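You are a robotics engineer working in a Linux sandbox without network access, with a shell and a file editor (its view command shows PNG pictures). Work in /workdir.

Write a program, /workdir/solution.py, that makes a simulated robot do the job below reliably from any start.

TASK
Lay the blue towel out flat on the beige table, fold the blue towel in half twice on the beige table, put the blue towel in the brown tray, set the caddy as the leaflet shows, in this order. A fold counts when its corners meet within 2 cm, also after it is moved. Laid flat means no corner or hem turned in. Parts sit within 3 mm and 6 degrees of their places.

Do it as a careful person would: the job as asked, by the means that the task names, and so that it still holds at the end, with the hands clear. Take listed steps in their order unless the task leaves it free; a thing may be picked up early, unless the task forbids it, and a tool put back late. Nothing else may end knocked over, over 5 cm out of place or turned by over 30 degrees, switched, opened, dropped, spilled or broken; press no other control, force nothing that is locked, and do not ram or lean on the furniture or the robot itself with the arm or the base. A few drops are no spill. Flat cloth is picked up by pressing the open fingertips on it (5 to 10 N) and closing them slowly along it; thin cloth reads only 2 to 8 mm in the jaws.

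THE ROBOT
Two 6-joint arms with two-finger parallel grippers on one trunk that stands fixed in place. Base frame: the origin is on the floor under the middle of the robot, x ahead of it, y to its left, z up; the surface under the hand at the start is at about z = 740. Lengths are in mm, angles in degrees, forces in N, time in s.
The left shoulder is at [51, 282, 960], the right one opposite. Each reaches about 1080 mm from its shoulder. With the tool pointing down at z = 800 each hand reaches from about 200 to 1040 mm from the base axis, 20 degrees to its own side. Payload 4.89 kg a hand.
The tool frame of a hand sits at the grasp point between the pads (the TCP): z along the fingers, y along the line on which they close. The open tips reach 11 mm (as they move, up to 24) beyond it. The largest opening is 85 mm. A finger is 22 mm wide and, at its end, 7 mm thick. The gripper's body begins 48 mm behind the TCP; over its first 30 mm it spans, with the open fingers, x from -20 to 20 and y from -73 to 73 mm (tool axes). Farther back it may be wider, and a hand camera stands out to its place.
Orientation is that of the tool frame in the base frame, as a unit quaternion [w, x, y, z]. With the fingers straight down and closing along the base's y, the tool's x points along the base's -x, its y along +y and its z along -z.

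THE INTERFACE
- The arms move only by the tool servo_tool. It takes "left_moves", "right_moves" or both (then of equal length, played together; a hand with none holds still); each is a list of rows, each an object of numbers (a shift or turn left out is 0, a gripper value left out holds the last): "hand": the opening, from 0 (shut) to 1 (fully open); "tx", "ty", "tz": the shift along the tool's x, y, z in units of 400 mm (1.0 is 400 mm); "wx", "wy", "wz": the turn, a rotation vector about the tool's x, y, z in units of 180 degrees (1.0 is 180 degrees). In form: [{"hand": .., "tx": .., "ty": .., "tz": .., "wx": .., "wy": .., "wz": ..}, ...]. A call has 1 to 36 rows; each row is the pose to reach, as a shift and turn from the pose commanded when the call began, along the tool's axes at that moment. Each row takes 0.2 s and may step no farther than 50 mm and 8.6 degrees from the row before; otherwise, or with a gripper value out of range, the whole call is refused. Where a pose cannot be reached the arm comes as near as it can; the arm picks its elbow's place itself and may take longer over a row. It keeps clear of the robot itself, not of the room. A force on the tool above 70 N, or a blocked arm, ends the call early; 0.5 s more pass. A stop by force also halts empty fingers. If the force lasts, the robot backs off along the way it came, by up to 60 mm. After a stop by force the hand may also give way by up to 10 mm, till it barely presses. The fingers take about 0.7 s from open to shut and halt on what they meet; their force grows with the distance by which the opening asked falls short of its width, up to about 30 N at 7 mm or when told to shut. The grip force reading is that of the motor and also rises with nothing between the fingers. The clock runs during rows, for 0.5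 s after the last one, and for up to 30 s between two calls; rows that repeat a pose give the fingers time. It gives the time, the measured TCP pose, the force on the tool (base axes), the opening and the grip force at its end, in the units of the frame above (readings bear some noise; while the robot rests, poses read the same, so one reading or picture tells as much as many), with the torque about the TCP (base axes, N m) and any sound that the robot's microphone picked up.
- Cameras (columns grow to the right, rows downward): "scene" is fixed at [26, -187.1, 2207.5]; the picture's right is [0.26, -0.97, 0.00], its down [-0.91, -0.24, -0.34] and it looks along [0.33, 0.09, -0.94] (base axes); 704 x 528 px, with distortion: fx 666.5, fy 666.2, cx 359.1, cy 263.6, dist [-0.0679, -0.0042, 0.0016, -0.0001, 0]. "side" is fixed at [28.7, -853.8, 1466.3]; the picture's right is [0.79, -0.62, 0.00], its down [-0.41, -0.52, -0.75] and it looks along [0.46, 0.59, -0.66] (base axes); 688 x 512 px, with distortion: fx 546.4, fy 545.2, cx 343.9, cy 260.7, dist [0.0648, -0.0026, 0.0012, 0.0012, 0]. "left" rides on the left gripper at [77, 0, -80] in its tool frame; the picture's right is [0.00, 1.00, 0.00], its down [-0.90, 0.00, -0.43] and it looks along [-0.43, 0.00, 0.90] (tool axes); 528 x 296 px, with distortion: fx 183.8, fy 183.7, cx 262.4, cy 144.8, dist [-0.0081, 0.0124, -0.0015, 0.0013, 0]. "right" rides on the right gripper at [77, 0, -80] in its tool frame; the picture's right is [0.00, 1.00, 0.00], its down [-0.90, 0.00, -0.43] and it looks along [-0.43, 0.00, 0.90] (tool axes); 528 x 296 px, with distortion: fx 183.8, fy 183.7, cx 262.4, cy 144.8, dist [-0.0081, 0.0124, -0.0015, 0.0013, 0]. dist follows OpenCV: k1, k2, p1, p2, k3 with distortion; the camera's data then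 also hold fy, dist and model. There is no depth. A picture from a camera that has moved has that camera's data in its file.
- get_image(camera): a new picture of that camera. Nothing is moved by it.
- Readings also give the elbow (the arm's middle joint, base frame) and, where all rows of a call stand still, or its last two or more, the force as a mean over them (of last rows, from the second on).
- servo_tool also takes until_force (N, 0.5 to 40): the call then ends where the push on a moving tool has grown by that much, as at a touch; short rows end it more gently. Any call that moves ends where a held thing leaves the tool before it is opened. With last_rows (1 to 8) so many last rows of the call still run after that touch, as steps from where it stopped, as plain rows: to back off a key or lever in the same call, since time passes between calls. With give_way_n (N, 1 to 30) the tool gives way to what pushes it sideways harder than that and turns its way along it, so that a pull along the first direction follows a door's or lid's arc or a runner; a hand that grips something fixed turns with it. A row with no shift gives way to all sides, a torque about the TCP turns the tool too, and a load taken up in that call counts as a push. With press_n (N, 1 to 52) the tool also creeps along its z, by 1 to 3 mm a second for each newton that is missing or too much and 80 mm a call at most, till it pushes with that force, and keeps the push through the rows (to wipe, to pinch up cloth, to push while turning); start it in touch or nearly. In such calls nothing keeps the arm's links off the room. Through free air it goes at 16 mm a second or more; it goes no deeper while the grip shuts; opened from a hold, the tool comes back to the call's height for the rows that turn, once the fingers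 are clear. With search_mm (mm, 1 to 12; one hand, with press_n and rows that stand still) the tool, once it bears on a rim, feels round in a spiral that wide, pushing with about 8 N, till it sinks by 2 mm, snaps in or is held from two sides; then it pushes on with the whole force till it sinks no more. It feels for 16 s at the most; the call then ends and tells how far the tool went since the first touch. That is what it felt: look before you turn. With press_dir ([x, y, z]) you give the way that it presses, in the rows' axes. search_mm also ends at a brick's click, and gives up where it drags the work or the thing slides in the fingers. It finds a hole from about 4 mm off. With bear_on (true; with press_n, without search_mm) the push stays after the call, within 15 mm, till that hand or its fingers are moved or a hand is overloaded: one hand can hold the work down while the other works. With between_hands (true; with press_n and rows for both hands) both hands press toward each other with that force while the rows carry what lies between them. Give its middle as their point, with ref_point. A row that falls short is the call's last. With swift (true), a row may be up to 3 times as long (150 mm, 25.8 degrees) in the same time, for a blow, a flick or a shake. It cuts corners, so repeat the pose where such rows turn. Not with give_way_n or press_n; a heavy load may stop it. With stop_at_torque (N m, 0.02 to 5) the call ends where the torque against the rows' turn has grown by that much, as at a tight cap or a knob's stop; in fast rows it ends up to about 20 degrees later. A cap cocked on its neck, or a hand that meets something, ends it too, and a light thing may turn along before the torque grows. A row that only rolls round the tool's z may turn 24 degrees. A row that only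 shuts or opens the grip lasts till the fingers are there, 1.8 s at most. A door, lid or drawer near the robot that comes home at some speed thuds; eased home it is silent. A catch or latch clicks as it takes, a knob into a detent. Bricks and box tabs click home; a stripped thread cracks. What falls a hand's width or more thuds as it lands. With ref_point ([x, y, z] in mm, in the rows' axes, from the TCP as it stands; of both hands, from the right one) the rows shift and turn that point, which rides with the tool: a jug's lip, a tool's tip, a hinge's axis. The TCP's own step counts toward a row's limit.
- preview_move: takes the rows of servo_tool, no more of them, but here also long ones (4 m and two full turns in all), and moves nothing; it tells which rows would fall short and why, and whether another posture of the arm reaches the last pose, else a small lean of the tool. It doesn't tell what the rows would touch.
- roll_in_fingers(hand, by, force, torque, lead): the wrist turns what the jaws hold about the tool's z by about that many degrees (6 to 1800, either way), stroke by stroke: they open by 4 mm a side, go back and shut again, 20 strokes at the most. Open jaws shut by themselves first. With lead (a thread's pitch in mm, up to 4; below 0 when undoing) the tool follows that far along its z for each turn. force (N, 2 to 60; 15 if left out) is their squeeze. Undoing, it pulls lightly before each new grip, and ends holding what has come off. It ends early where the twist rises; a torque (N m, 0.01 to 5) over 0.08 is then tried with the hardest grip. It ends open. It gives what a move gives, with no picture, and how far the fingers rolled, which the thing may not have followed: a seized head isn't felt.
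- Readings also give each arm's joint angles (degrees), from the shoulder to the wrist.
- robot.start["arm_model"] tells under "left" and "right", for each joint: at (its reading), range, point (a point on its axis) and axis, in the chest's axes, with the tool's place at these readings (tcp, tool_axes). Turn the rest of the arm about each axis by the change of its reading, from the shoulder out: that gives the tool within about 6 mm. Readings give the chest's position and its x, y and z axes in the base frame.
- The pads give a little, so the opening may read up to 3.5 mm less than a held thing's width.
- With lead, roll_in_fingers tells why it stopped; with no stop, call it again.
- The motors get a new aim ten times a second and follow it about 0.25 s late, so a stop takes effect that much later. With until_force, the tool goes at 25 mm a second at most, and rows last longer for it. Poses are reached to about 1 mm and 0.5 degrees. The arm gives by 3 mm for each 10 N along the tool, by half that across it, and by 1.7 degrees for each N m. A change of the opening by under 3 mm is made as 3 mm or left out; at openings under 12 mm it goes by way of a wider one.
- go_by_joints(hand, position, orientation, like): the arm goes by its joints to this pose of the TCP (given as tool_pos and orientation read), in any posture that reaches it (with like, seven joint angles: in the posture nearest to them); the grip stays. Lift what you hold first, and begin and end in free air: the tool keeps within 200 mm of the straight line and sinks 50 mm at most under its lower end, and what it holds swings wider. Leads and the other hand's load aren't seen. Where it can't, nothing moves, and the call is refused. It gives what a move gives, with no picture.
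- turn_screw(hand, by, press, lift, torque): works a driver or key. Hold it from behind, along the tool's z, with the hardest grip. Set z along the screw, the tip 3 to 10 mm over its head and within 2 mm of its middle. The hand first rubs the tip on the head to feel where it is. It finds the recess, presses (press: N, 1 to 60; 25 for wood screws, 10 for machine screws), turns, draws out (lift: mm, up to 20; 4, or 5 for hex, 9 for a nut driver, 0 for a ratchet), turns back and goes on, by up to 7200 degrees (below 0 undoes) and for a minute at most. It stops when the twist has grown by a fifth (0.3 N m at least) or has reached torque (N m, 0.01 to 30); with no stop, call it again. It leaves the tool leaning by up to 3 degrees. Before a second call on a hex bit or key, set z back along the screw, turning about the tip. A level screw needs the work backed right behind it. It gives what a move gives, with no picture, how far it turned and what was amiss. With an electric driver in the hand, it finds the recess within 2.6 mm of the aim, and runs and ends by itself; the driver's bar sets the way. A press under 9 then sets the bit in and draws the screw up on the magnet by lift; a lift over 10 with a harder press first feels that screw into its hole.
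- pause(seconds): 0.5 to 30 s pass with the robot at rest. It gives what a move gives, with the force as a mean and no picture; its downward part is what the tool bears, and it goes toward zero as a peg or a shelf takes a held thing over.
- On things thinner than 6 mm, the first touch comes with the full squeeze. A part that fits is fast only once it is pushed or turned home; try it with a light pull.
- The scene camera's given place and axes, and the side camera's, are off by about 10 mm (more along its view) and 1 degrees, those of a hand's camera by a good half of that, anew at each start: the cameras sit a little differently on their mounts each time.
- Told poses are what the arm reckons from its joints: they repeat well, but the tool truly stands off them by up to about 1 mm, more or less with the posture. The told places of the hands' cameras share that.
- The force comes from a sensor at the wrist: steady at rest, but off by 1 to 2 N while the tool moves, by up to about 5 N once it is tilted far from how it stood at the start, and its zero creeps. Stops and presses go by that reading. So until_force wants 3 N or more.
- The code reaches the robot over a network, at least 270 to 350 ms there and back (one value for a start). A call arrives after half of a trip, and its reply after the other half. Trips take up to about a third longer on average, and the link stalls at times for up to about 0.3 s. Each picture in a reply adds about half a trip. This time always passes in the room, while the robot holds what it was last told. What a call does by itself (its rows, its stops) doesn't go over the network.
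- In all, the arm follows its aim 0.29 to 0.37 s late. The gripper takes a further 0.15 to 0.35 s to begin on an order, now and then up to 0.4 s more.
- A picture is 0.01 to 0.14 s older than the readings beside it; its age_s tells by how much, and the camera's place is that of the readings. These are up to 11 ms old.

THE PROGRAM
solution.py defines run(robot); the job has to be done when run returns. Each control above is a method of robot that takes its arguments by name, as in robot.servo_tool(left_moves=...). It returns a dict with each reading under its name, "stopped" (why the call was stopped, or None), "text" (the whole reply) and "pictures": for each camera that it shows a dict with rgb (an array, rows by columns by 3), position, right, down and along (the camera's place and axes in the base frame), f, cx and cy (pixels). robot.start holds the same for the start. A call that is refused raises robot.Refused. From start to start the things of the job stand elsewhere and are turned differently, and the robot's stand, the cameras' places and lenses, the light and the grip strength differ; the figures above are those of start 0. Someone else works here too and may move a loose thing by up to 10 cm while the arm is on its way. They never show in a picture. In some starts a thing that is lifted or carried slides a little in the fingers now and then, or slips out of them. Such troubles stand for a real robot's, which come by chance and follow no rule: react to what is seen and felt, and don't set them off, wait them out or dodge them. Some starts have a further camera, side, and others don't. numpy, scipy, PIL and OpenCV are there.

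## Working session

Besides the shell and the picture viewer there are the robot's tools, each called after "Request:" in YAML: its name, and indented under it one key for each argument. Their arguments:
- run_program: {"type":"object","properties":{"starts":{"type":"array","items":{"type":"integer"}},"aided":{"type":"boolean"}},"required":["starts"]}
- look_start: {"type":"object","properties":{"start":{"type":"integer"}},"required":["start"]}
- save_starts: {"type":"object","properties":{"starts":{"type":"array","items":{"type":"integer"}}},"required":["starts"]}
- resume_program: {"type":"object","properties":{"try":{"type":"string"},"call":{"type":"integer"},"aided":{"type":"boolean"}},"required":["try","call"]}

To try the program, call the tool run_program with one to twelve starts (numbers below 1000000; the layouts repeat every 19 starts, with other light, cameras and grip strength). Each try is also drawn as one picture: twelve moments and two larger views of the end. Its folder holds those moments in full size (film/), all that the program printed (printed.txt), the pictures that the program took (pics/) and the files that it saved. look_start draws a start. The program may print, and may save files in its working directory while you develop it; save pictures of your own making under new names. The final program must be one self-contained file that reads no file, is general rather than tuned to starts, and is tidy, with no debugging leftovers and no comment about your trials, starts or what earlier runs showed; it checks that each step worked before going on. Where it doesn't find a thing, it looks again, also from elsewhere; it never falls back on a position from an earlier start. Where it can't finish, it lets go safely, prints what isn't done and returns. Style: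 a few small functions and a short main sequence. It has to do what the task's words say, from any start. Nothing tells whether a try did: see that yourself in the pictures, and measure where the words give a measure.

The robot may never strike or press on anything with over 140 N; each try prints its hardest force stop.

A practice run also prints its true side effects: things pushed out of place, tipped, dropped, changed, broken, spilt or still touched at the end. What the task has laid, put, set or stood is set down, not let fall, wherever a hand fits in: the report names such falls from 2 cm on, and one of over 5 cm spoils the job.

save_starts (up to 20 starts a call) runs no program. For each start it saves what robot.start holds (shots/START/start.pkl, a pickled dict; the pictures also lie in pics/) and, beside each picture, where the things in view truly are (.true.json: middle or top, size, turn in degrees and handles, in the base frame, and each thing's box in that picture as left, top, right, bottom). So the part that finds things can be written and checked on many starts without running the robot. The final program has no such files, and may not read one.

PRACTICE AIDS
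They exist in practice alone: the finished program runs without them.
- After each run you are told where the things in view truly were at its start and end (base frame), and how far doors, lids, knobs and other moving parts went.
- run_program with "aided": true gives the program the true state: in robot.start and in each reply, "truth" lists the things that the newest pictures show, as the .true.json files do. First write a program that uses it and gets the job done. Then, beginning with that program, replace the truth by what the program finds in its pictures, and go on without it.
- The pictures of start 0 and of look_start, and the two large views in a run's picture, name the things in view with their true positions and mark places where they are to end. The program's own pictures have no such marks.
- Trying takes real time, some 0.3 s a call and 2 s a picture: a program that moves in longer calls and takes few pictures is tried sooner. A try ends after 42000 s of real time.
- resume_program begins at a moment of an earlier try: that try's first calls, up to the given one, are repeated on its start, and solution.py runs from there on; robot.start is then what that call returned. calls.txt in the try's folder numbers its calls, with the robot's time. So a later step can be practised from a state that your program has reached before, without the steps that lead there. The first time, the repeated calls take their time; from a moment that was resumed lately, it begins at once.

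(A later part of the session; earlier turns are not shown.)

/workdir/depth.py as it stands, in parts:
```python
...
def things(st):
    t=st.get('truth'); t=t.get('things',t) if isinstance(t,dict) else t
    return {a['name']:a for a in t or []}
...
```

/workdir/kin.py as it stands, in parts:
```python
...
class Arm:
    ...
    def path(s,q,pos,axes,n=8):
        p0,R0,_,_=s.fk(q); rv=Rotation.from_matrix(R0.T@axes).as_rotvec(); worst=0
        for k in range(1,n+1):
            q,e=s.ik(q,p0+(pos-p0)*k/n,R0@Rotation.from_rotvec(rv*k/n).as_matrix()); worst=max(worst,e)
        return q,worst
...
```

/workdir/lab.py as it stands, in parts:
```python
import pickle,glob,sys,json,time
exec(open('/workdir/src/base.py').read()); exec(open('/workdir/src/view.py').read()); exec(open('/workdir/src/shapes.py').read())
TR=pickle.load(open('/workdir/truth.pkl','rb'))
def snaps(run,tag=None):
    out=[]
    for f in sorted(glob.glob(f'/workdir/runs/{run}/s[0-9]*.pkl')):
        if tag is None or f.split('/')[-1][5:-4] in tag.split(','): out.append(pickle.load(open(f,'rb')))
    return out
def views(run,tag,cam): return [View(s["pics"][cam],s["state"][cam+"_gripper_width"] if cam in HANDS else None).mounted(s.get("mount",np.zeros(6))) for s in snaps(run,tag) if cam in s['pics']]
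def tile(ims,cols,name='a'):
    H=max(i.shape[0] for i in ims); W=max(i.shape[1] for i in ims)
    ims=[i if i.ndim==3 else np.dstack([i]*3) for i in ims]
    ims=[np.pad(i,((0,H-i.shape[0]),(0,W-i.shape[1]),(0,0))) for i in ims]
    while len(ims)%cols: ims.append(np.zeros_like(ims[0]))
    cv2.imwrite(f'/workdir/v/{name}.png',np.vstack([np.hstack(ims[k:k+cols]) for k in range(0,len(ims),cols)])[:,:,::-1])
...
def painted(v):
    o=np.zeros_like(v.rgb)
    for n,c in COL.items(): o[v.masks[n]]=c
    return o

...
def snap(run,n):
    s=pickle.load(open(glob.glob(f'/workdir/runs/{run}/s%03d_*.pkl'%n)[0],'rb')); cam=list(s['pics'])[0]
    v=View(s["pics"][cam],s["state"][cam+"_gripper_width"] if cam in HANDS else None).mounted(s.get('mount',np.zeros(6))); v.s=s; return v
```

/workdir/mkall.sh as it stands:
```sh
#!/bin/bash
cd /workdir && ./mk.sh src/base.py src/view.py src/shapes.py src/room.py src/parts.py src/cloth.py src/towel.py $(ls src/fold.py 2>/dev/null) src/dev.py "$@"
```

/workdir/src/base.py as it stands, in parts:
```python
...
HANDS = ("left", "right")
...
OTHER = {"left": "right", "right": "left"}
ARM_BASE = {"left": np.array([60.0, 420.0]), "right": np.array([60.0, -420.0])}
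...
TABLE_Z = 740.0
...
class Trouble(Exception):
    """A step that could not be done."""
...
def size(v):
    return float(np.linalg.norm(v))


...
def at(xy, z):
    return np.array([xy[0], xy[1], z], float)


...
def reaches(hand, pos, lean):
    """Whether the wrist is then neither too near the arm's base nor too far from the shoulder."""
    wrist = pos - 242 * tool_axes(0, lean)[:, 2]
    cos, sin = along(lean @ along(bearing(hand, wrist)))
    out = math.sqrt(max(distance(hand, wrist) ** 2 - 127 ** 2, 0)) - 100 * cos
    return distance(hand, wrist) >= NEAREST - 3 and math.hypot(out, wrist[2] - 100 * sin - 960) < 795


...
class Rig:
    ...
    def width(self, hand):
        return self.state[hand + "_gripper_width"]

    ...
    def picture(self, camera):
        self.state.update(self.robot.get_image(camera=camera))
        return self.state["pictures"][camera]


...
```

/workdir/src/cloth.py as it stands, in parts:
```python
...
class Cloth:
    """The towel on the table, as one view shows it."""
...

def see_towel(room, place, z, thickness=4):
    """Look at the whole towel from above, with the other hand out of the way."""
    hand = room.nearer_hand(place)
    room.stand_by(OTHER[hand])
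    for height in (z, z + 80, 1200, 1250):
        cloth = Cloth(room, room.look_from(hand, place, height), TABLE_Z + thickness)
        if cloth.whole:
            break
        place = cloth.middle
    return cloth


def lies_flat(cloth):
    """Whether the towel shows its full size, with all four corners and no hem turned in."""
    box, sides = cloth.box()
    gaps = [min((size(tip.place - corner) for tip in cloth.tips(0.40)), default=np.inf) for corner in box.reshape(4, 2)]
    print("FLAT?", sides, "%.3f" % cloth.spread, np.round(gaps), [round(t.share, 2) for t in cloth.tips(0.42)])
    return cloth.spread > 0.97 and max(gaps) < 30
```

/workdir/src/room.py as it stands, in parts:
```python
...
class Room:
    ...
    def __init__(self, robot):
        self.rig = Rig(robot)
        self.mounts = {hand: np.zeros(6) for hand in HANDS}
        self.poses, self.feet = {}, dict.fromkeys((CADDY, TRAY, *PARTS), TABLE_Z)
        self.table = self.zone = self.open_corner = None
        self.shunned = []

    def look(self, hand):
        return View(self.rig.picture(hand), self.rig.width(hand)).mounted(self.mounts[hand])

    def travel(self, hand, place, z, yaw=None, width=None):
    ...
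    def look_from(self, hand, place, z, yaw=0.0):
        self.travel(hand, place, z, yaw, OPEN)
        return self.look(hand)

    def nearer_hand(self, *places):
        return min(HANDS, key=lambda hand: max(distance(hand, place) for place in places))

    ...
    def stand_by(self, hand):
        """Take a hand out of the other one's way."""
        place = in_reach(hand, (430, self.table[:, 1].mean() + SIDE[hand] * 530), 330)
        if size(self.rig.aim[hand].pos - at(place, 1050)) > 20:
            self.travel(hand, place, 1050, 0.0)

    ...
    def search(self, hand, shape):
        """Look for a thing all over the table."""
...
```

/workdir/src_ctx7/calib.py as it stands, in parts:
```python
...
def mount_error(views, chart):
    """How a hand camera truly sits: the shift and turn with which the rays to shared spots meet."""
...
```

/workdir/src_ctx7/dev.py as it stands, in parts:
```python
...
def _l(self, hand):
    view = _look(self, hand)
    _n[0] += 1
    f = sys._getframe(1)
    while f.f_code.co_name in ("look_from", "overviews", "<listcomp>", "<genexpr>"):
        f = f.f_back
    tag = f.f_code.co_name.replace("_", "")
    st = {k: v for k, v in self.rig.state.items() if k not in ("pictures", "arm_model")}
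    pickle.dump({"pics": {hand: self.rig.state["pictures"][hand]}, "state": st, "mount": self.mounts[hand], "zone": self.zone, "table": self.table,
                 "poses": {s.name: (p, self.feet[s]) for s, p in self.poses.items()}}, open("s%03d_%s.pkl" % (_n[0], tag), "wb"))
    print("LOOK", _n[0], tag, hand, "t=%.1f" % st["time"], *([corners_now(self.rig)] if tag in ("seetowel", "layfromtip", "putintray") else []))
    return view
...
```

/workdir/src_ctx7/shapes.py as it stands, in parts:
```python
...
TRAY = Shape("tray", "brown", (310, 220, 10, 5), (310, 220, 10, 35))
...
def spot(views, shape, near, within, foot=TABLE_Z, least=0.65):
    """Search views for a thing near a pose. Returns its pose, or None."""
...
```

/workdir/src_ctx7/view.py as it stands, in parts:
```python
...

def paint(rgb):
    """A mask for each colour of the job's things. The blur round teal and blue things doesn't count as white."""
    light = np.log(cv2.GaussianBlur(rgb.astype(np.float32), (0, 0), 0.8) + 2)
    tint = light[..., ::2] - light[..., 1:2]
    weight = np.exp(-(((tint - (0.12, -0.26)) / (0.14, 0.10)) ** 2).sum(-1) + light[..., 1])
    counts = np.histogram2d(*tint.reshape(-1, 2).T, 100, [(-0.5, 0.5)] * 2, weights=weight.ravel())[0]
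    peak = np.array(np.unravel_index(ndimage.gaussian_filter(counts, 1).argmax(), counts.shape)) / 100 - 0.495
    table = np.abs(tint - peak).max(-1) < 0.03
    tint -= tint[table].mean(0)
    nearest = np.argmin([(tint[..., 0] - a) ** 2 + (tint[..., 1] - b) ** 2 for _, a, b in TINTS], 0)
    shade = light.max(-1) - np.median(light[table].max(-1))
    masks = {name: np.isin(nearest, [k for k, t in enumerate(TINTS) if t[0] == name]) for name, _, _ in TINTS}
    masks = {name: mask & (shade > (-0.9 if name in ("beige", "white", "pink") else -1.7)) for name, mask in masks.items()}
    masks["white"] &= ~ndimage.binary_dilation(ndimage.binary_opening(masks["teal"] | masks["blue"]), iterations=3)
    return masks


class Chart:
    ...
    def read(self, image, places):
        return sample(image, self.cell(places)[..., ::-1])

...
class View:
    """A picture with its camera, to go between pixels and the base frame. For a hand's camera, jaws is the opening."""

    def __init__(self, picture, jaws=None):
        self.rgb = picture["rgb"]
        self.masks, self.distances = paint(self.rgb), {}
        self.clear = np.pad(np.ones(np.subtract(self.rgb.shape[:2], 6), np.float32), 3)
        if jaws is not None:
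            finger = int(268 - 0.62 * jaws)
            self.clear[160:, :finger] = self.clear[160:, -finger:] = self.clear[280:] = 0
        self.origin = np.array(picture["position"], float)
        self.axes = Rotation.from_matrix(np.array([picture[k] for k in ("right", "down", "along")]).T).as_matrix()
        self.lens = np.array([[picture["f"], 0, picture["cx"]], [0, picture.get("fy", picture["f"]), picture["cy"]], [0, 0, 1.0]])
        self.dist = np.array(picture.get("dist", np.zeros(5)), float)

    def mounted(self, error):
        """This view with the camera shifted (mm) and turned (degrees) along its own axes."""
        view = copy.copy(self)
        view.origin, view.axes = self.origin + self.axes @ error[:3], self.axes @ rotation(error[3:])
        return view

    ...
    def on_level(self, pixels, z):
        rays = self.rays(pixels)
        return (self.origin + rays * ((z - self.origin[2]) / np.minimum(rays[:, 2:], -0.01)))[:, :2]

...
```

View /workdir/v/a.png

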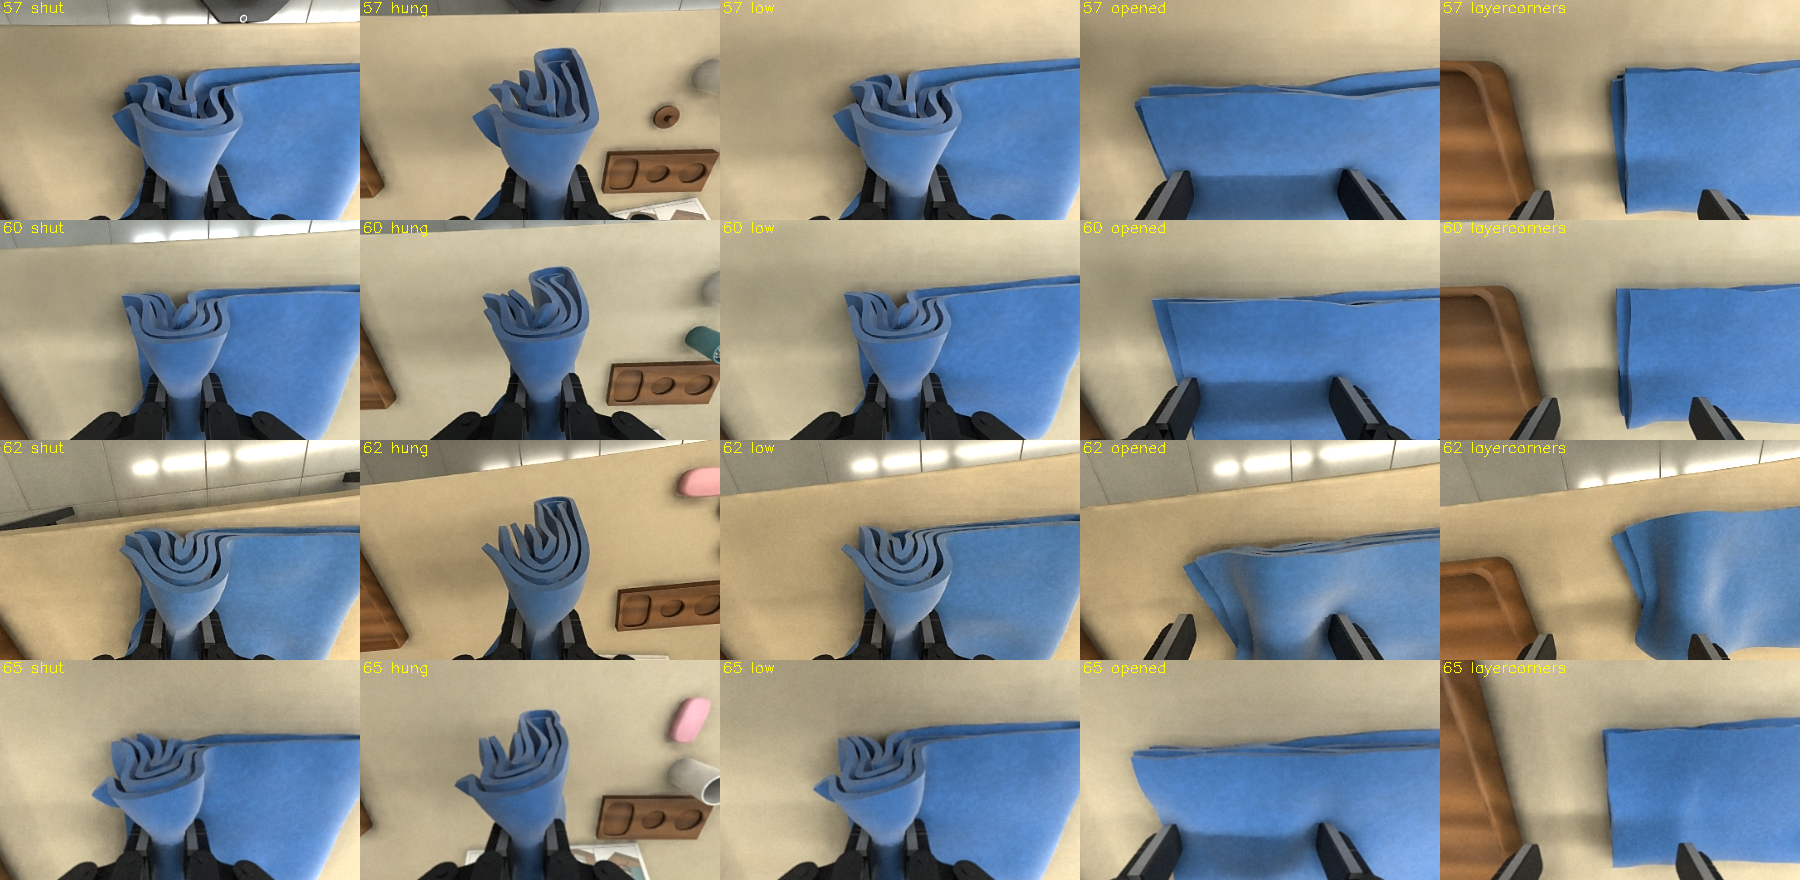

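```bash
cd /workdir
ls runs/028_start64/*.pkl | head -20 | xargs -n1 basename | tr '\n' ' '; grep -v "^LOOK" runs/028_start64/log.txt | cut -c1-200 | head; grep "LOOK" runs/028_start58/log.txt | sed -n 20,30p | cut -c1-80
cat > t4.py <<'EOF'
from lab import *
ims=[]
for run,ns in (('028_start64',(1,2,3,4)),('028_start58',(30,31))):
    for n in ns:
        v=snap(run,n); ims+= [v.rgb,painted(v)]
tile(ims,4)
EOF
python3 t4.py
```

```text
s001_search.pkl s002_calibrate.pkl s003_calibrate.pkl s004_calibrate.pkl s005_calibrate.pkl s006_calibrate.pkl s007_search.pkl s008_calibrate.pkl s009_calibrate.pkl s010_calibrate.pkl s011_calibrate.pkl s012_calibrate.pkl s013_search.pkl s014_calibrate.pkl s015_calibrate.pkl s016_calibrate.pkl s017_calibrate.pkl s018_calibrate.pkl TROUBLE the right camera's views of the tray disagree
LOOK 20 parkingplace left t=93.5
LOOK 21 locate left t=97.0
LOOK 22 pick left t=99.9
LOOK 23 seetowel right t=128.7 ('(789,-24,743) (881,-112,743) (951,96,743) (730,
LOOK 24 seetowel right t=131.5 ('(789,-24,743) (881,-112,743) (951,96,743) (730,
LOOK 25 seetowel right t=133.9 ('(789,-24,743) (881,-112,743) (951,96,743) (730,
LOOK 26 seetowel right t=147.7 ('(789,-24,743) (881,-112,743) (951,96,743) (730,
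LOOK 27 seetowel right t=150.5 ('(789,-24,743) (881,-112,743) (951,96,743) (730,
LOOK 28 seetowel right t=152.9 ('(789,-24,743) (881,-112,743) (951,96,743) (730,
LOOK 29 seetowel right t=166.5 ('(789,-24,743) (881,-112,743) (951,96,743) (730,
LOOK 30 seetowel right t=169.2 ('(789,-24,743) (881,-112,743) (951,96,743) (730,
```

View /workdir/v/a.png

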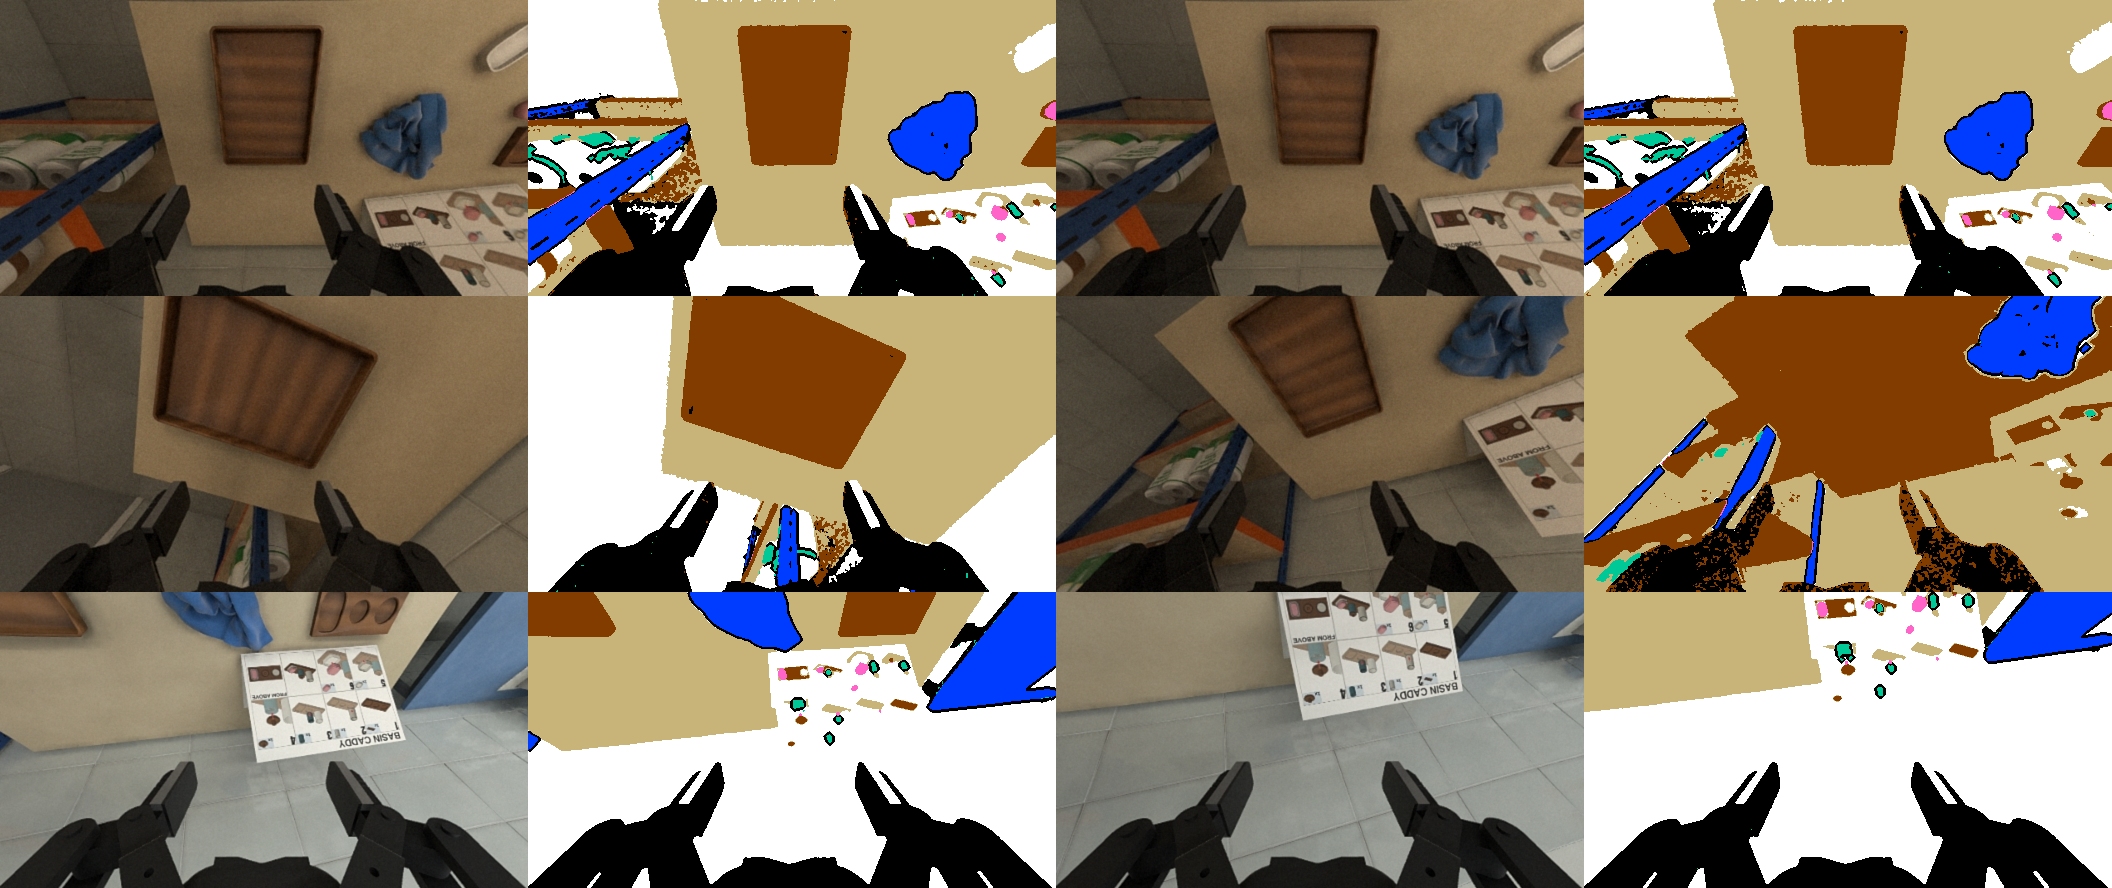

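```bash
cd /workdir; ls runs/028_start64/ | grep -v pkl; ls runs/028_start64/pics | head -5; cat > t5.py <<'EOF'
from lab import *
from PIL import Image
import os,re
TC={0:(628,-150),15:(628,-150),16:(628,-150),1:(928,-50),17:(928,-50),2:(628,-200),3:(778,-200),4:(678,300),5:(878,-100),6:(878,-100),13:(878,-100),7:(828,-50),8:(578,-300),9:(578,-300),14:(578,-300),10:(678,-100),11:(728,-50),12:(928,-150),18:(628,50)}
def load(f):
    p=json.load(open(f[:-4]+'.json')); p['rgb']=np.array(Image.open(f).convert('RGB')); return p
def tints(p,k):
    v=View.__new__(View); v.origin=np.array(p['position'],float); v.axes=np.array([p[q] for q in('right','down','along')]).T; v.lens=np.array([[p['f'],0,p['cx']],[0,p['f'],p['cy']],[0,0,1.]]); v.dist=np.array(p.get('dist',np.zeros(5)),float)
    H,W=p['rgb'].shape[:2]; xy=v.on_level(np.indices((W,H)).T.reshape(-1,2),740).reshape(H,W,2); m=(np.abs(xy-TC[k%19])<(320,600)).all(-1)
    light=np.log(cv2.GaussianBlur(p['rgb'].astype(np.float32),(0,0),0.8)+2); t=light[...,::2]-light[...,1:2]
    def peak(m):
        c=np.histogram2d(*t[m].T,100,[(-.5,.5)]*2,weights=np.exp(light[...,1])[m])[0]; return np.array(np.unravel_index(ndimage.gaussian_filter(c,1).argmax(),c.shape))/100-.495
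    out=~(np.abs(xy-TC[k%19])<(400,700)).all(-1)
    w=np.exp(-(((t-(0.12,-0.26))/(0.14,0.10))**2).sum(-1)+light[...,1]); c=ndimage.gaussian_filter(np.histogram2d(*t.reshape(-1,2).T,100,[(-.5,.5)]*2,weights=w.ravel())[0],1)
    a,b=peak(m),peak(out); i=lambda q:tuple(np.round((q+.495)*100).astype(int))
    return a,b,c[i(b)]/c[i(a)]
if __name__=='__main__':
  seen={}
  for f in sorted(glob.glob('runs/0*_start*/pics/*_scene.png'))+glob.glob('shots/*/pics/*_scene.png'):
    k=int(re.search(r'(?:start|shots/)(\d+)',f)[1])
    if k in seen or not os.path.exists(f[:-4]+'.json'): continue
    seen[k]=tints(load(f),k)
  A=np.array([[*a,*b,r] for a,b,r in seen.values()]); print(len(A),'table',A[:,:2].min(0),A[:,:2].max(0),'floor',A[:,2:4].min(0),A[:,2:4].max(0)); D=A[:,:2]-A[:,2:4]; print('diff',D.min(0),D.max(0),np.sort(A[:,4])[-6:])
EOF
python3 t5.py
```

```text
calls.txt
film
film.png
log.txt
pics
printed.txt
solution.py
000_left.json
000_left.png
000_right.json
000_right.png
000_scene.json
32 table [ 0.02 -0.32] [ 0.16 -0.16] floor [-0.09 -0.16] [0.07 0.02]
diff [ 0.08 -0.21] [ 0.1  -0.13] [0.11 0.13 0.16 0.16 0.34 0.44]
```

```bash
cd /workdir; ls runs/028_start64/pics | wc -l; ls runs/028_start64/pics | sed -n 6,14p | tr '\n' ' '; ls runs/027_start38/pics | wc -l; cat > t6.py <<'EOF'
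from t5 import *
for run in ('028_start64','028_start58','028_start59','028_start62','027_start39'):
  for cam in HANDS:
    k=int(run[9:]); R=[tints(s['pics'][cam],k) for s in snaps(run,'search,calibrate,survey,seetowel') if cam in s['pics']][:14]
    if R: print(run[4:],cam[0],' '.join('%d,%d'%tuple(np.round(a*100)) for a,b,r in R),'| floor',np.median([b for a,b,r in R],0),'worst %.2f'%max(r for a,b,r in R if size(a-b)>.05))
EOF
python3 t6.py
```

```text
46
000_scene.png 000_side.json 000_side.png 001_scene.json 001_scene.png 004_right.json 004_right.png 005_right.json 005_right.png 0
start64 r 19,-34 19,-34 20,-36 20,-36 19,-34 20,-36 19,-34 19,-34 20,-36 20,-36 19,-34 20,-36 19,-34 19,-34 | floor [ 0.1  -0.21] worst 2.14
start58 l 10,-20 10,-20 5,-6 12,-20 5,-6 5,-6 10,-20 10,-20 12,-20 12,-20 | floor [ 0.04 -0.05] worst 0.02
start58 r 7,-18 7,-18 8,-20 7,-20 7,-20 8,-20 7,-18 8,-20 8,-20 7,-18 8,-20 8,-20 7,-18 8,-20 | floor [-0.02 -0.04] worst 0.02
start59 l 10,-20 10,-21 10,-21 10,-21 10,-21 10,-21 10,-20 9,-20 10,-20 10,-21 | floor [ 0.01 -0.07] worst 0.01
start59 r 7,-20 7,-20 7,-20 7,-20 7,-20 7,-20 7,-20 7,-20 7,-20 7,-20 7,-20 7,-20 7,-20 7,-20 | floor [-0.01 -0.05] worst 0.01
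start62 l 10,-29 10,-29 10,-29 10,-29 10,-29 9,-26 10,-29 10,-28 10,-29 10,-29 | floor [-0.1  -0.01] worst 0.09
start62 r 12,-29 14,-30 14,-30 14,-30 14,-30 14,-30 12,-29 14,-30 12,-29 14,-30 14,-30 14,-30 14,-30 14,-30 | floor [ 0.06 -0.14] worst 0.23
start39 l 12,-29 12,-29 5,-12 12,-29 12,-28 5,-12 12,-29 12,-29 12,-28 12,-29 | floor [-0.08  0.  ] worst 0.08
start39 r 14,-28 14,-28 14,-28 14,-28 14,-28 14,-29 12,-28 14,-28 14,-28 14,-28 14,-28 14,-28 14,-28 14,-28 | floor [ 0.06 -0.11] worst 0.17ls: cannot access 'runs/027_start38/pics': No such file or directory
```

```bash
cd /workdir; python3 - <<'EOF'
def sub(f,a,b):
    s=open(f).read(); assert s.count(a)==1,(f,a,s.count(a)); open(f,'w').write(s.replace(a,b))
f='src/view.py'; s=open(f).read()
i=s.index('def paint(rgb)'); j=s.index('    nearest = np.argmin([(tint')
s=s[:i]+'''def tint_and_light(rgb):
    light = np.log(cv2.GaussianBlur(rgb.astype(np.float32), (0, 0), 0.8) + 2)
    return light[..., ::2] - light[..., 1:2], light.max(-1)


def table_tint(rgb):
    """The tint that a camera gives the table. Of an overview's large, even patches, the table is the yellowest."""
    tint, light = tint_and_light(rgb)
    counts = ndimage.gaussian_filter(np.histogram2d(*tint.reshape(-1, 2).T, 100, [(-0.5, 0.5)] * 2, weights=np.exp(light).ravel())[0], 1)
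    return min(np.argwhere((counts == ndimage.maximum_filter(counts, 9)) & (counts > 0.1 * counts.max())) / 100 - 0.495, key=sum)


def paint(rgb, beige):
    """A mask for each colour of the job's things. The blur round teal and blue things doesn't count as white."""
    tint, light = tint_and_light(rgb)
    gaps = np.abs(tint - beige).max(-1)
    table = gaps <= max(0.03, np.percentile(gaps, 1))
    tint -= tint[table].mean(0)
'''+s[j:]
open(f,'w').write(s)
sub(f,'shade = light.max(-1) - np.median(light[table].max(-1))','shade = light - np.median(light[table])')
sub(f,'''    def __init__(self, picture, jaws=None):
        self.rgb = picture["rgb"]
        self.masks, self.distances = paint(self.rgb), {}''','''    def __init__(self, picture, beige=None, jaws=None):
        self.rgb = picture["rgb"]
        self.beige = table_tint(self.rgb) if beige is None else beige
        self.masks, self.distances = paint(self.rgb, self.beige), {}''')
f='src/room.py'
sub(f,'''        return View(self.rig.picture(hand), self.rig.width(hand)).mounted(self.mounts[hand])
''','''        view = View(self.rig.picture(hand), self.beige.get(hand), self.rig.width(hand))
        self.beige[hand] = view.beige
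        return view.mounted(self.mounts[hand])
''')
sub(f,'''        self.shunned = []''','''        self.beige, self.shunned = {}, []''')
f='src/cloth.py'; s=open(f).read()
i=s.index('def see_towel'); j=s.index('def lies_flat')
s=s[:i]+'''def lookout(hand, place, z):
    """A place for the hand to look straight down from: as near this one as it reaches, else toward its own side."""
    places = np.linspace(place, (place[0] - 160, ARM_BASE[hand][1]), 13)
    return next((other for other in places if reaches(hand, at(other, z), np.zeros(2))), place)


def see_towel(room, place, z, thickness=4):
    """Look at the whole towel from above, with the other hand out of the way."""
    hand, cloth = room.nearer_hand(place), None
    room.stand_by(OTHER[hand])
    for height in (z, z + 80, 1200, 1260):
        with contextlib.suppress(Trouble):
            cloth = Cloth(room, room.look_from(hand, lookout(hand, place, height), height), TABLE_Z + thickness)
            if cloth.whole:
                break
            place = cloth.middle
    if cloth is None:
        raise Trouble("the towel is not to be found")
    return cloth


'''+s[j:]
open(f,'w').write(s)
sub('src/dev.py','"mount": self.mounts[hand],','"mount": self.mounts[hand], "beige": view.beige,')
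s=open('lab.py').read()
s=s.replace('View(s["pics"][cam],s["state"]','View(s["pics"][cam],s.get("beige",beige_of(run,cam)),s["state"]')
s+='''
import functools
@functools.lru_cache(None)
def beige_of(run,cam):
    for f in sorted(glob.glob(f'/workdir/runs/{run}/s[0-9]*.pkl')):
        s=pickle.load(open(f,'rb'))
        if cam in s['pics']: return table_tint(s['pics'][cam]['rgb'])
'''
open('lab.py','w').write(s)
EOF
cat > t6.py <<'EOF'
from t5 import *
n=0
def chk(tag,p,k):
    global n; n+=1
    tint,light=tint_and_light(p['rgb']); a=tints(p,k)[0]; t=table_tint(p['rgb'])
    counts=ndimage.gaussian_filter(np.histogram2d(*tint.reshape(-1,2).T,100,[(-.5,.5)]*2,weights=np.exp(light).ravel())[0],1)
    P=np.argwhere((counts==ndimage.maximum_filter(counts,9))&(counts>0.03*counts.max())); own=counts[tuple(np.round((t+.495)*100).astype(int))]/counts.max()
    riv=[(np.round(q/100-.495,2).tolist(),round(counts[tuple(q)]/counts.max(),2)) for q in P if sum(q/100-.495)<sum(t)+0.02 and size(q/100-.495-t)>.01]
    if size(a-t)>0.035 or riv or own<0.4: print(tag,a,t,'own %.2f'%own,riv)
seen=set()
for f in sorted(glob.glob('runs/0*_start*/pics/*_scene.png'))+glob.glob('shots/*/pics/*_scene.png'):
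    k=int(re.search(r'(?:start|shots/)(\d+)',f)[1])
    if k not in seen and os.path.exists(f[:-4]+'.json'): seen.add(k); chk('scene %d'%k,load(f),k)
for d in sorted(glob.glob('runs/02[78]*')+glob.glob('runs/01[13]*')):
    k=int(d.split('start')[1]); S=snaps(d[5:],'search')
    for cam in HANDS:
        p=next((s['pics'][cam] for s in S if cam in s['pics']),None)
        if p: chk(d[5:]+cam,p,k)
print(n)
EOF
python3 t6.py
```

```text
scene 57 [ 0.1  -0.21] [-0.32  0.16] own 0.23 []
scene 58 [ 0.08 -0.17] [ 0.08 -0.17] own 1.00 [([-0.36, 0.19], np.float64(0.08))]
scene 59 [ 0.11 -0.22] [-0.32  0.14] own 0.19 []
scene 60 [ 0.06 -0.2 ] [-0.35  0.15] own 0.11 []
scene 61 [ 0.08 -0.16] [ 0.08 -0.16] own 1.00 [([-0.3, 0.18], np.float64(0.04))]
scene 62 [ 0.07 -0.26] [-0.35  0.11] own 0.10 []
scene 64 [ 0.16 -0.32] [ 0.16 -0.32] own 1.00 [([-0.26, 0.06], np.float64(0.07))]
scene 65 [ 0.1  -0.18] [-0.33  0.18] own 0.25 []
scene 67 [ 0.1  -0.23] [-0.32  0.12] own 0.14 []
scene 68 [ 0.16 -0.3 ] [-0.29  0.07] own 0.20 []
scene 69 [ 0.03 -0.18] [ 0.03 -0.18] own 0.90 [([-0.4, 0.18], np.float64(0.06))]
scene 75 [ 0.09 -0.22] [-0.32  0.14] own 0.15 []
scene 3 [ 0.08 -0.23] [ 0.08 -0.23] own 0.84 [([-0.32, 0.12], np.float64(0.1))]
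scene 8 [ 0.1  -0.21] [-0.32  0.15] own 0.15 []
scene 17 [ 0.11 -0.29] [ 0.11 -0.29] own 1.00 [([-0.32, 0.07], np.float64(0.05))]
scene 9 [ 0.1  -0.21] [ 0.1  -0.21] own 0.52 [([-0.3, 0.14], np.float64(0.06))]
scene 2 [ 0.09 -0.24] [-0.32  0.11] own 0.29 []
scene 11 [ 0.07 -0.24] [-0.36  0.11] own 0.15 []
scene 13 [ 0.11 -0.26] [-0.32  0.11] own 0.13 []
scene 6 [ 0.09 -0.24] [ 0.09 -0.24] own 0.72 [([-0.34, 0.12], np.float64(0.05))]
scene 14 [ 0.14 -0.27] [-0.3  0.1] own 0.16 []
scene 19 [ 0.09 -0.23] [-0.33  0.12] own 0.18 []
scene 7 [ 0.12 -0.23] [ 0.12 -0.23] own 0.84 [([-0.29, 0.12], np.float64(0.09))]
scene 0 [ 0.09 -0.24] [-0.33  0.12] own 0.19 []
scene 10 [ 0.12 -0.27] [-0.29  0.1 ] own 0.26 []
scene 18 [ 0.05 -0.17] [-0.38  0.18] own 0.10 []
scene 15 [ 0.08 -0.23] [-0.32  0.12] own 0.15 []
scene 12 [ 0.15 -0.27] [ 0.15 -0.27] own 1.00 [([-0.26, 0.1], np.float64(0.06))]
scene 16 [ 0.1  -0.28] [-0.33  0.09] own 0.18 []
scene 4 [ 0.1  -0.23] [-0.33  0.14] own 0.12 []
scene 1 [ 0.07 -0.23] [-0.36  0.12] own 0.10 []
99
```

```bash
cd /workdir; python3 - <<'EOF'
f='src/view.py'; s=open(f).read()
a='''    return min(np.argwhere((counts == ndimage.maximum_filter(counts, 9)) & (counts > 0.1 * counts.max())) / 100 - 0.495, key=sum)
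'''
assert a in s
s=s.replace(a,'''    peaks = np.argwhere((counts == ndimage.maximum_filter(counts, 9)) & (counts > 0.1 * counts.max())) / 100 - 0.495
    return min(peaks, key=lambda peak: abs(peak[0] + 0.45 * peak[1]) + peak[1])
''')
open(f,'w').write(s)
s=open('t6.py').read()
s=s.replace("sum(q/100-.495)<sum(t)+0.02","K(q/100-.495)<K(t)+0.06").replace("n=0\n","n=0\nK=lambda p:abs(p[0]+.45*p[1])+p[1]\n")
open('t6.py','w').write(s)
EOF
python3 t6.py; cat > t7.py <<'EOF'
from lab import *
V=[snap('028_start64',n) for n in range(2,7)]
pose=spot(V[:1],TRAY,np.array([668,-430,0.]),200); e=mount_error(V,TRAY,pose); print(pose,e,mount_error.info)
EOF
python3 t7.py
```

```text
scene 58 [ 0.08 -0.17] [ 0.08 -0.17] own 1.00 [([0.32, -0.34], np.float64(0.03))]
scene 59 [ 0.11 -0.22] [ 0.11 -0.22] own 0.82 [([0.36, -0.38], np.float64(0.03))]
scene 64 [ 0.16 -0.32] [ 0.16 -0.32] own 1.00 [([0.38, -0.46], np.float64(0.04))]
scene 65 [ 0.1  -0.18] [ 0.1  -0.18] own 1.00 [([0.36, -0.38], np.float64(0.03))]
scene 67 [ 0.1  -0.23] [ 0.1  -0.23] own 1.00 [([0.34, -0.4], np.float64(0.04))]
scene 3 [ 0.08 -0.23] [ 0.08 -0.23] own 0.84 [([0.31, -0.34], np.float64(0.03))]
scene 17 [ 0.11 -0.29] [ 0.11 -0.29] own 1.00 [([0.34, -0.44], np.float64(0.03))]
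scene 2 [ 0.09 -0.24] [ 0.09 -0.24] own 1.00 [([0.34, -0.44], np.float64(0.03))]
scene 11 [ 0.07 -0.24] [ 0.07 -0.24] own 1.00 [([0.31, -0.42], np.float64(0.04))]
scene 14 [ 0.14 -0.27] [ 0.14 -0.27] own 1.00 [([0.4, -0.48], np.float64(0.03))]
scene 19 [ 0.09 -0.23] [ 0.09 -0.23] own 1.00 [([0.34, -0.42], np.float64(0.03))]
scene 10 [ 0.12 -0.27] [ 0.12 -0.27] own 1.00 [([0.38, -0.48], np.float64(0.04))]
scene 18 [ 0.05 -0.17] [ 0.05 -0.17] own 0.96 [([0.26, -0.28], np.float64(0.04))]
scene 16 [ 0.1  -0.28] [ 0.1  -0.28] own 1.00 [([0.34, -0.44], np.float64(0.05))]
scene 1 [ 0.07 -0.23] [ 0.07 -0.23] own 1.00 [([0.3, -0.4], np.float64(0.03))]
011_start14right [ 0.17 -0.29] [ 0.17 -0.29] own 1.00 [([0.42, -0.48], np.float64(0.05))]
011_start17right [ 0.12 -0.29] [ 0.12 -0.29] own 1.00 [([0.34, -0.44], np.float64(0.04))]
011_start18right [ 0.08 -0.18] [ 0.08 -0.18] own 1.00 [([0.32, -0.32], np.float64(0.07))]
011_start5right [ 0.05 -0.2 ] [ 0.05 -0.2 ] own 1.00 [([0.26, -0.32], np.float64(0.04))]
013_start21right [ 0.08 -0.26] [ 0.08 -0.26] own 1.00 [([0.32, -0.42], np.float64(0.05))]
013_start23right [ 0.07 -0.24] [ 0.07 -0.23] own 1.00 [([0.29, -0.36], np.float64(0.04))]
013_start26right [ 0.08 -0.21] [ 0.08 -0.21] own 1.00 [([0.31, -0.34], np.float64(0.06))]
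013_start27right [ 0.12 -0.29] [ 0.12 -0.29] own 1.00 [([0.36, -0.44], np.float64(0.04))]
013_start29right [ 0.17 -0.32] [ 0.17 -0.32] own 1.00 [([0.4, -0.46], np.float64(0.05))]
013_start31right [ 0.11 -0.23] [ 0.11 -0.23] own 1.00 [([0.34, -0.36], np.float64(0.04))]
027_start38right [ 0.04 -0.21] [ 0.04 -0.21] own 1.00 [([0.28, -0.38], np.float64(0.07))]
027_start39right [ 0.14 -0.28] [ 0.14 -0.28] own 1.00 [([0.34, -0.4], np.float64(0.03))]
027_start41right [ 0.07 -0.18] [ 0.07 -0.18] own 1.00 [([0.32, -0.34], np.float64(0.03))]
027_start42right [ 0.08 -0.24] [ 0.08 -0.24] own 1.00 [([0.32, -0.38], np.float64(0.05))]
027_start43right [ 0.12 -0.23] [ 0.12 -0.23] own 1.00 [([0.32, -0.34], np.float64(0.07))]
027_start45right [ 0.16 -0.28] [ 0.16 -0.28] own 1.00 [([0.38, -0.4], np.float64(0.06))]
027_start46right [ 0.1  -0.24] [ 0.1  -0.24] own 1.00 [([0.34, -0.4], np.float64(0.05))]
027_start49right [ 0.09 -0.27] [ 0.09 -0.27] own 1.00 [([0.31, -0.38], np.float64(0.06))]
027_start50right [ 0.05 -0.18] [ 0.05 -0.18] own 1.00 [([0.26, -0.3], np.float64(0.05))]
027_start52right [ 0.07 -0.2 ] [ 0.07 -0.2 ] own 1.00 [([0.29, -0.3], np.float64(0.05))]
027_start53right [ 0.12 -0.28] [ 0.12 -0.28] own 1.00 [([0.36, -0.42], np.float64(0.06))]
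027_start56right [ 0.15 -0.28] [ 0.15 -0.27] own 1.00 [([0.38, -0.42], np.float64(0.04))]
028_start57right [ 0.09 -0.21] [ 0.09 -0.21] own 1.00 [([0.34, -0.38], np.float64(0.05))]
028_start58left [ 0.1  -0.21] [ 0.1  -0.21] own 1.00 [([0.38, -0.44], np.float64(0.03))]
028_start58right [ 0.07 -0.18] [ 0.07 -0.18] own 1.00 [([0.28, -0.28], np.float64(0.06))]
028_start59right [ 0.07 -0.2 ] [ 0.07 -0.2 ] own 1.00 [([0.3, -0.32], np.float64(0.05))]
028_start60right [ 0.06 -0.18] [ 0.06 -0.18] own 1.00 [([0.28, -0.3], np.float64(0.06))]
028_start61right [ 0.08 -0.15] [ 0.08 -0.15] own 1.00 [([0.32, -0.29], np.float64(0.04))]
028_start62right [ 0.12 -0.29] [ 0.12 -0.29] own 1.00 [([0.34, -0.4], np.float64(0.05))]
028_start64right [ 0.19 -0.34] [ 0.19 -0.34] own 1.00 [([0.42, -0.46], np.float64(0.04))]
028_start65right [ 0.07 -0.2 ] [ 0.07 -0.2 ] own 1.00 [([0.31, -0.34], np.float64(0.05))]
028_start67right [ 0.07 -0.16] [ 0.07 -0.16] own 1.00 [([0.3, -0.32], np.float64(0.04))]
028_start68right [ 0.15 -0.32] [ 0.15 -0.32] own 1.00 [([0.36, -0.44], np.float64(0.06))]
028_start69right [ 0.09 -0.3 ] [ 0.09 -0.3 ] own 1.00 [([0.31, -0.42], np.float64(0.04))]
028_start75right [ 0.08 -0.2 ] [ 0.08 -0.2 ] own 1.00 [([0.31, -0.32], np.float64(0.05))]
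99
[ 672.99 -440.87    0.29] [  6.87  -2.27 -11.33  -0.26   0.35  -0.12] (np.float64(0.9864253393665159), np.float64(-0.43305474868477223))
```

```bash
cd /workdir; sed -i 's/counts > 0.1 \* counts.max())) \/ 100/counts > 0.15 * counts.max())) \/ 100/; s/key=lambda peak: abs(peak\[0\] + 0.45/key=lambda peak: 1.6 * abs(peak[0] + 0.45/' src/view.py; python3 t6.py | wc -l; cat > ga.py <<'EOF'
import sys,glob,re,numpy as np
def C(l): return np.array(re.findall(r'\((-?\d+),(-?\d+),(-?\d+)\)',l),float)
f=lambda v:'%d,%d'%tuple(np.round(v))
want=sys.argv[2]; A=[]
for d in sorted(glob.glob('runs/'+sys.argv[1])):
    pre=None; line=''
    for l in open(d+'/log.txt'):
        w=l.split()
        if not w: continue
        if w[0]=='FOLLOW': pre=eval(re.search(r'(\{.*?\})',l)[1]); Cpre=C(l); n=w[1]
        if w[0]=='TAUT': taut=eval(re.search(r'(\{.*?\})',l)[1])
        if w[0]=='CARRY': pre=None
        if w[0]=='LAYERS' and w[1]==want and pre:
            seen=np.array(eval(re.search(r'seen (\[\[.*?\]\])',l)[1])); F=np.array(eval(re.search(r'in (\[\[.*?\]\])',l)[1])); c=C(l); low=np.array(pre[w[2]][1])
            idx=np.flatnonzero(np.linalg.norm(c[:,:2]-low,axis=1)<80); idx=idx[np.argsort(Cpre[idx,2])]
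            if want=='4': idx=np.r_[idx[:2],idx[2:][np.argsort(c[idx[2:],2])]]
            T=(c[idx,:2]-low)@F.T; S=(seen-low)@F.T; A.append((w[2],T,S))
            print(d[-2:],w[2][0],'x%d'%taut[w[2]],'true',' '.join(map(f,T)),'z%d'%(c[idx[-1],2]-740),'| seen',' '.join(map(f,S)),'| toperr',f(S[0]-T[-1]))
for h in ('left','right'):
    T=np.array([t for k,t,s in A if k==h and len(t)==int(want)])
    if len(T): print(h,'median',np.median(T,0).tolist(),'sd',T.std(0).round(1).tolist())
EOF
python3 ga.py '028*' 2
```

```text
51
57 l x-6 true -3,5 -1,27 z36 | seen -3,33 -3,7 -1,5 | toperr -2,5
57 r x-7 true 0,-2 -18,-9 z9 | seen -17,-6 -20,-7 -20,-7 | toperr 1,3
57 l x3 true 10,-4 2,11 z14 | seen 2,10 1,14 11,-2 | toperr 0,-2
57 r x1 true 3,-4 9,-9 z23 | seen 4,-7 3,0 6,-8 | toperr -5,2
59 l x0 true 8,-1 -7,8 z13 | seen -5,7 -5,9 9,-1 | toperr 1,-1
59 r x3 true -3,1 5,-14 z17 | seen 4,-12 -1,3 6,-13 | toperr -1,1
59 l x-3 true -3,1 -12,13 z4 | seen -12,8 -12,11 -2,1 | toperr 0,-5
59 r x0 true -3,-1 -1,0 z15 | seen 1,2 1,2 1,2 | toperr 2,1
60 l x1 true 6,0 3,10 z15 | seen 6,12 6,3 8,1 | toperr 3,1
60 r x3 true 4,0 6,-9 z13 | seen 7,-9 6,-8 8,-10 | toperr 1,0
61 l x-1 true -1,2 4,-9 z21 | seen 3,-10 2,-10 2,-10 | toperr -1,-1
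61 r x2 true 7,-2 -5,10 z17 | seen -5,10 -6,13 15,-2 | toperr 0,0
61 l x0 true -3,1 3,-11 z18 | seen -1,-10 -4,1 1,-11 | toperr -4,0
61 r x4 true 7,4 3,13 z17 | seen 5,15 3,16 9,4 | toperr 2,2
62 l x1 true -2,0 3,7 z22 | seen 2,1 1,1 1,1 | toperr -1,-6
62 r x7 true -1,2 -1,-1 z11 | seen -2,-1 -1,0 -1,0 | toperr -2,0
62 l x0 true 11,-2 4,7 z21 | seen 4,7 3,10 12,-2 | toperr 0,0
62 r x3 true 4,-2 8,-10 z19 | seen 5,-9 5,-3 11,-11 | toperr -3,1
65 l x0 true 6,0 0,11 z20 | seen 0,11 0,15 10,1 | toperr 0,0
65 r x4 true 0,-1 4,-14 z11 | seen 4,-13 4,-14 4,-14 | toperr 0,1
65 l x-14 true -7,6 -30,25 z8 | seen -25,23 -29,26 -2,6 | toperr 6,-2
65 r x3 true 2,-4 4,-15 z6 | seen 3,-13 5,-14 5,-14 | toperr -1,2
67 l x1 true 3,2 -3,7 z12 | seen -3,8 -3,8 7,0 | toperr 1,1
67 r x2 true -1,-1 3,-15 z13 | seen 4,-14 3,-13 5,-15 | toperr 1,1
67 l x4 true 5,2 7,10 z22 | seen 6,9 6,3 6,3 | toperr -1,-2
67 r x3 true -3,-2 5,-10 z21 | seen -1,-8 -2,0 5,-11 | toperr -6,2
68 l x-4 true 8,-2 -2,9 z6 | seen -1,5 0,10 10,-1 | toperr 1,-4
68 r x4 true -3,1 -1,-6 z11 | seen -1,-6 -1,-6 -1,-6 | toperr 0,0
68 l x0 true 8,13 -3,24 z15 | seen -2,23 -3,29 10,13 | toperr 2,-1
68 r x4 true -33,-6 -24,-12 z20 | seen -26,-13 -33,-5 -23,-15 | toperr -2,-1
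69 l x2 true 5,-2 -1,9 z18 | seen -1,7 -1,11 9,-1 | toperr 0,-2
69 r x3 true -4,1 0,-8 z14 | seen 1,-7 -2,3 2,-7 | toperr 1,1
69 l x2 true 7,-4 -3,9 z11 | seen -2,10 -2,12 8,0 | toperr 1,1
69 r x0 true 3,-2 -2,-9 z11 | seen 1,-6 0,-7 0,-7 | toperr 3,3
69 l x2 true 9,-8 3,1 z18 | seen 4,4 3,5 9,-5 | toperr 0,2
69 r x4 true -3,1 5,-16 z17 | seen 6,-13 -1,3 13,-15 | toperr 2,2
75 l x1 true -2,1 3,7 z21 | seen -1,2 -1,2 1,1 | toperr -4,-5
75 r x4 true 4,-2 5,-8 z16 | seen 7,-6 4,3 9,-7 | toperr 1,2
75 l x4 true -6,5 1,-12 z17 | seen 0,-12 -4,5 2,-11 | toperr -2,0
75 r x4 true 3,-2 5,11 z19 | seen 5,12 5,1 9,-1 | toperr 0,1
left median [[4.775549999999995, 0.40009999999999946], [0.7815999999999893, 8.828999999999997]] sd [[5.5, 4.3], [8.0, 10.1]]
right median [[-0.2406000000000002, -1.2848000000000113], [3.5507999999999944, -8.761750000000006]] sd [[8.0, 2.2], [8.1, 8.5]]
```

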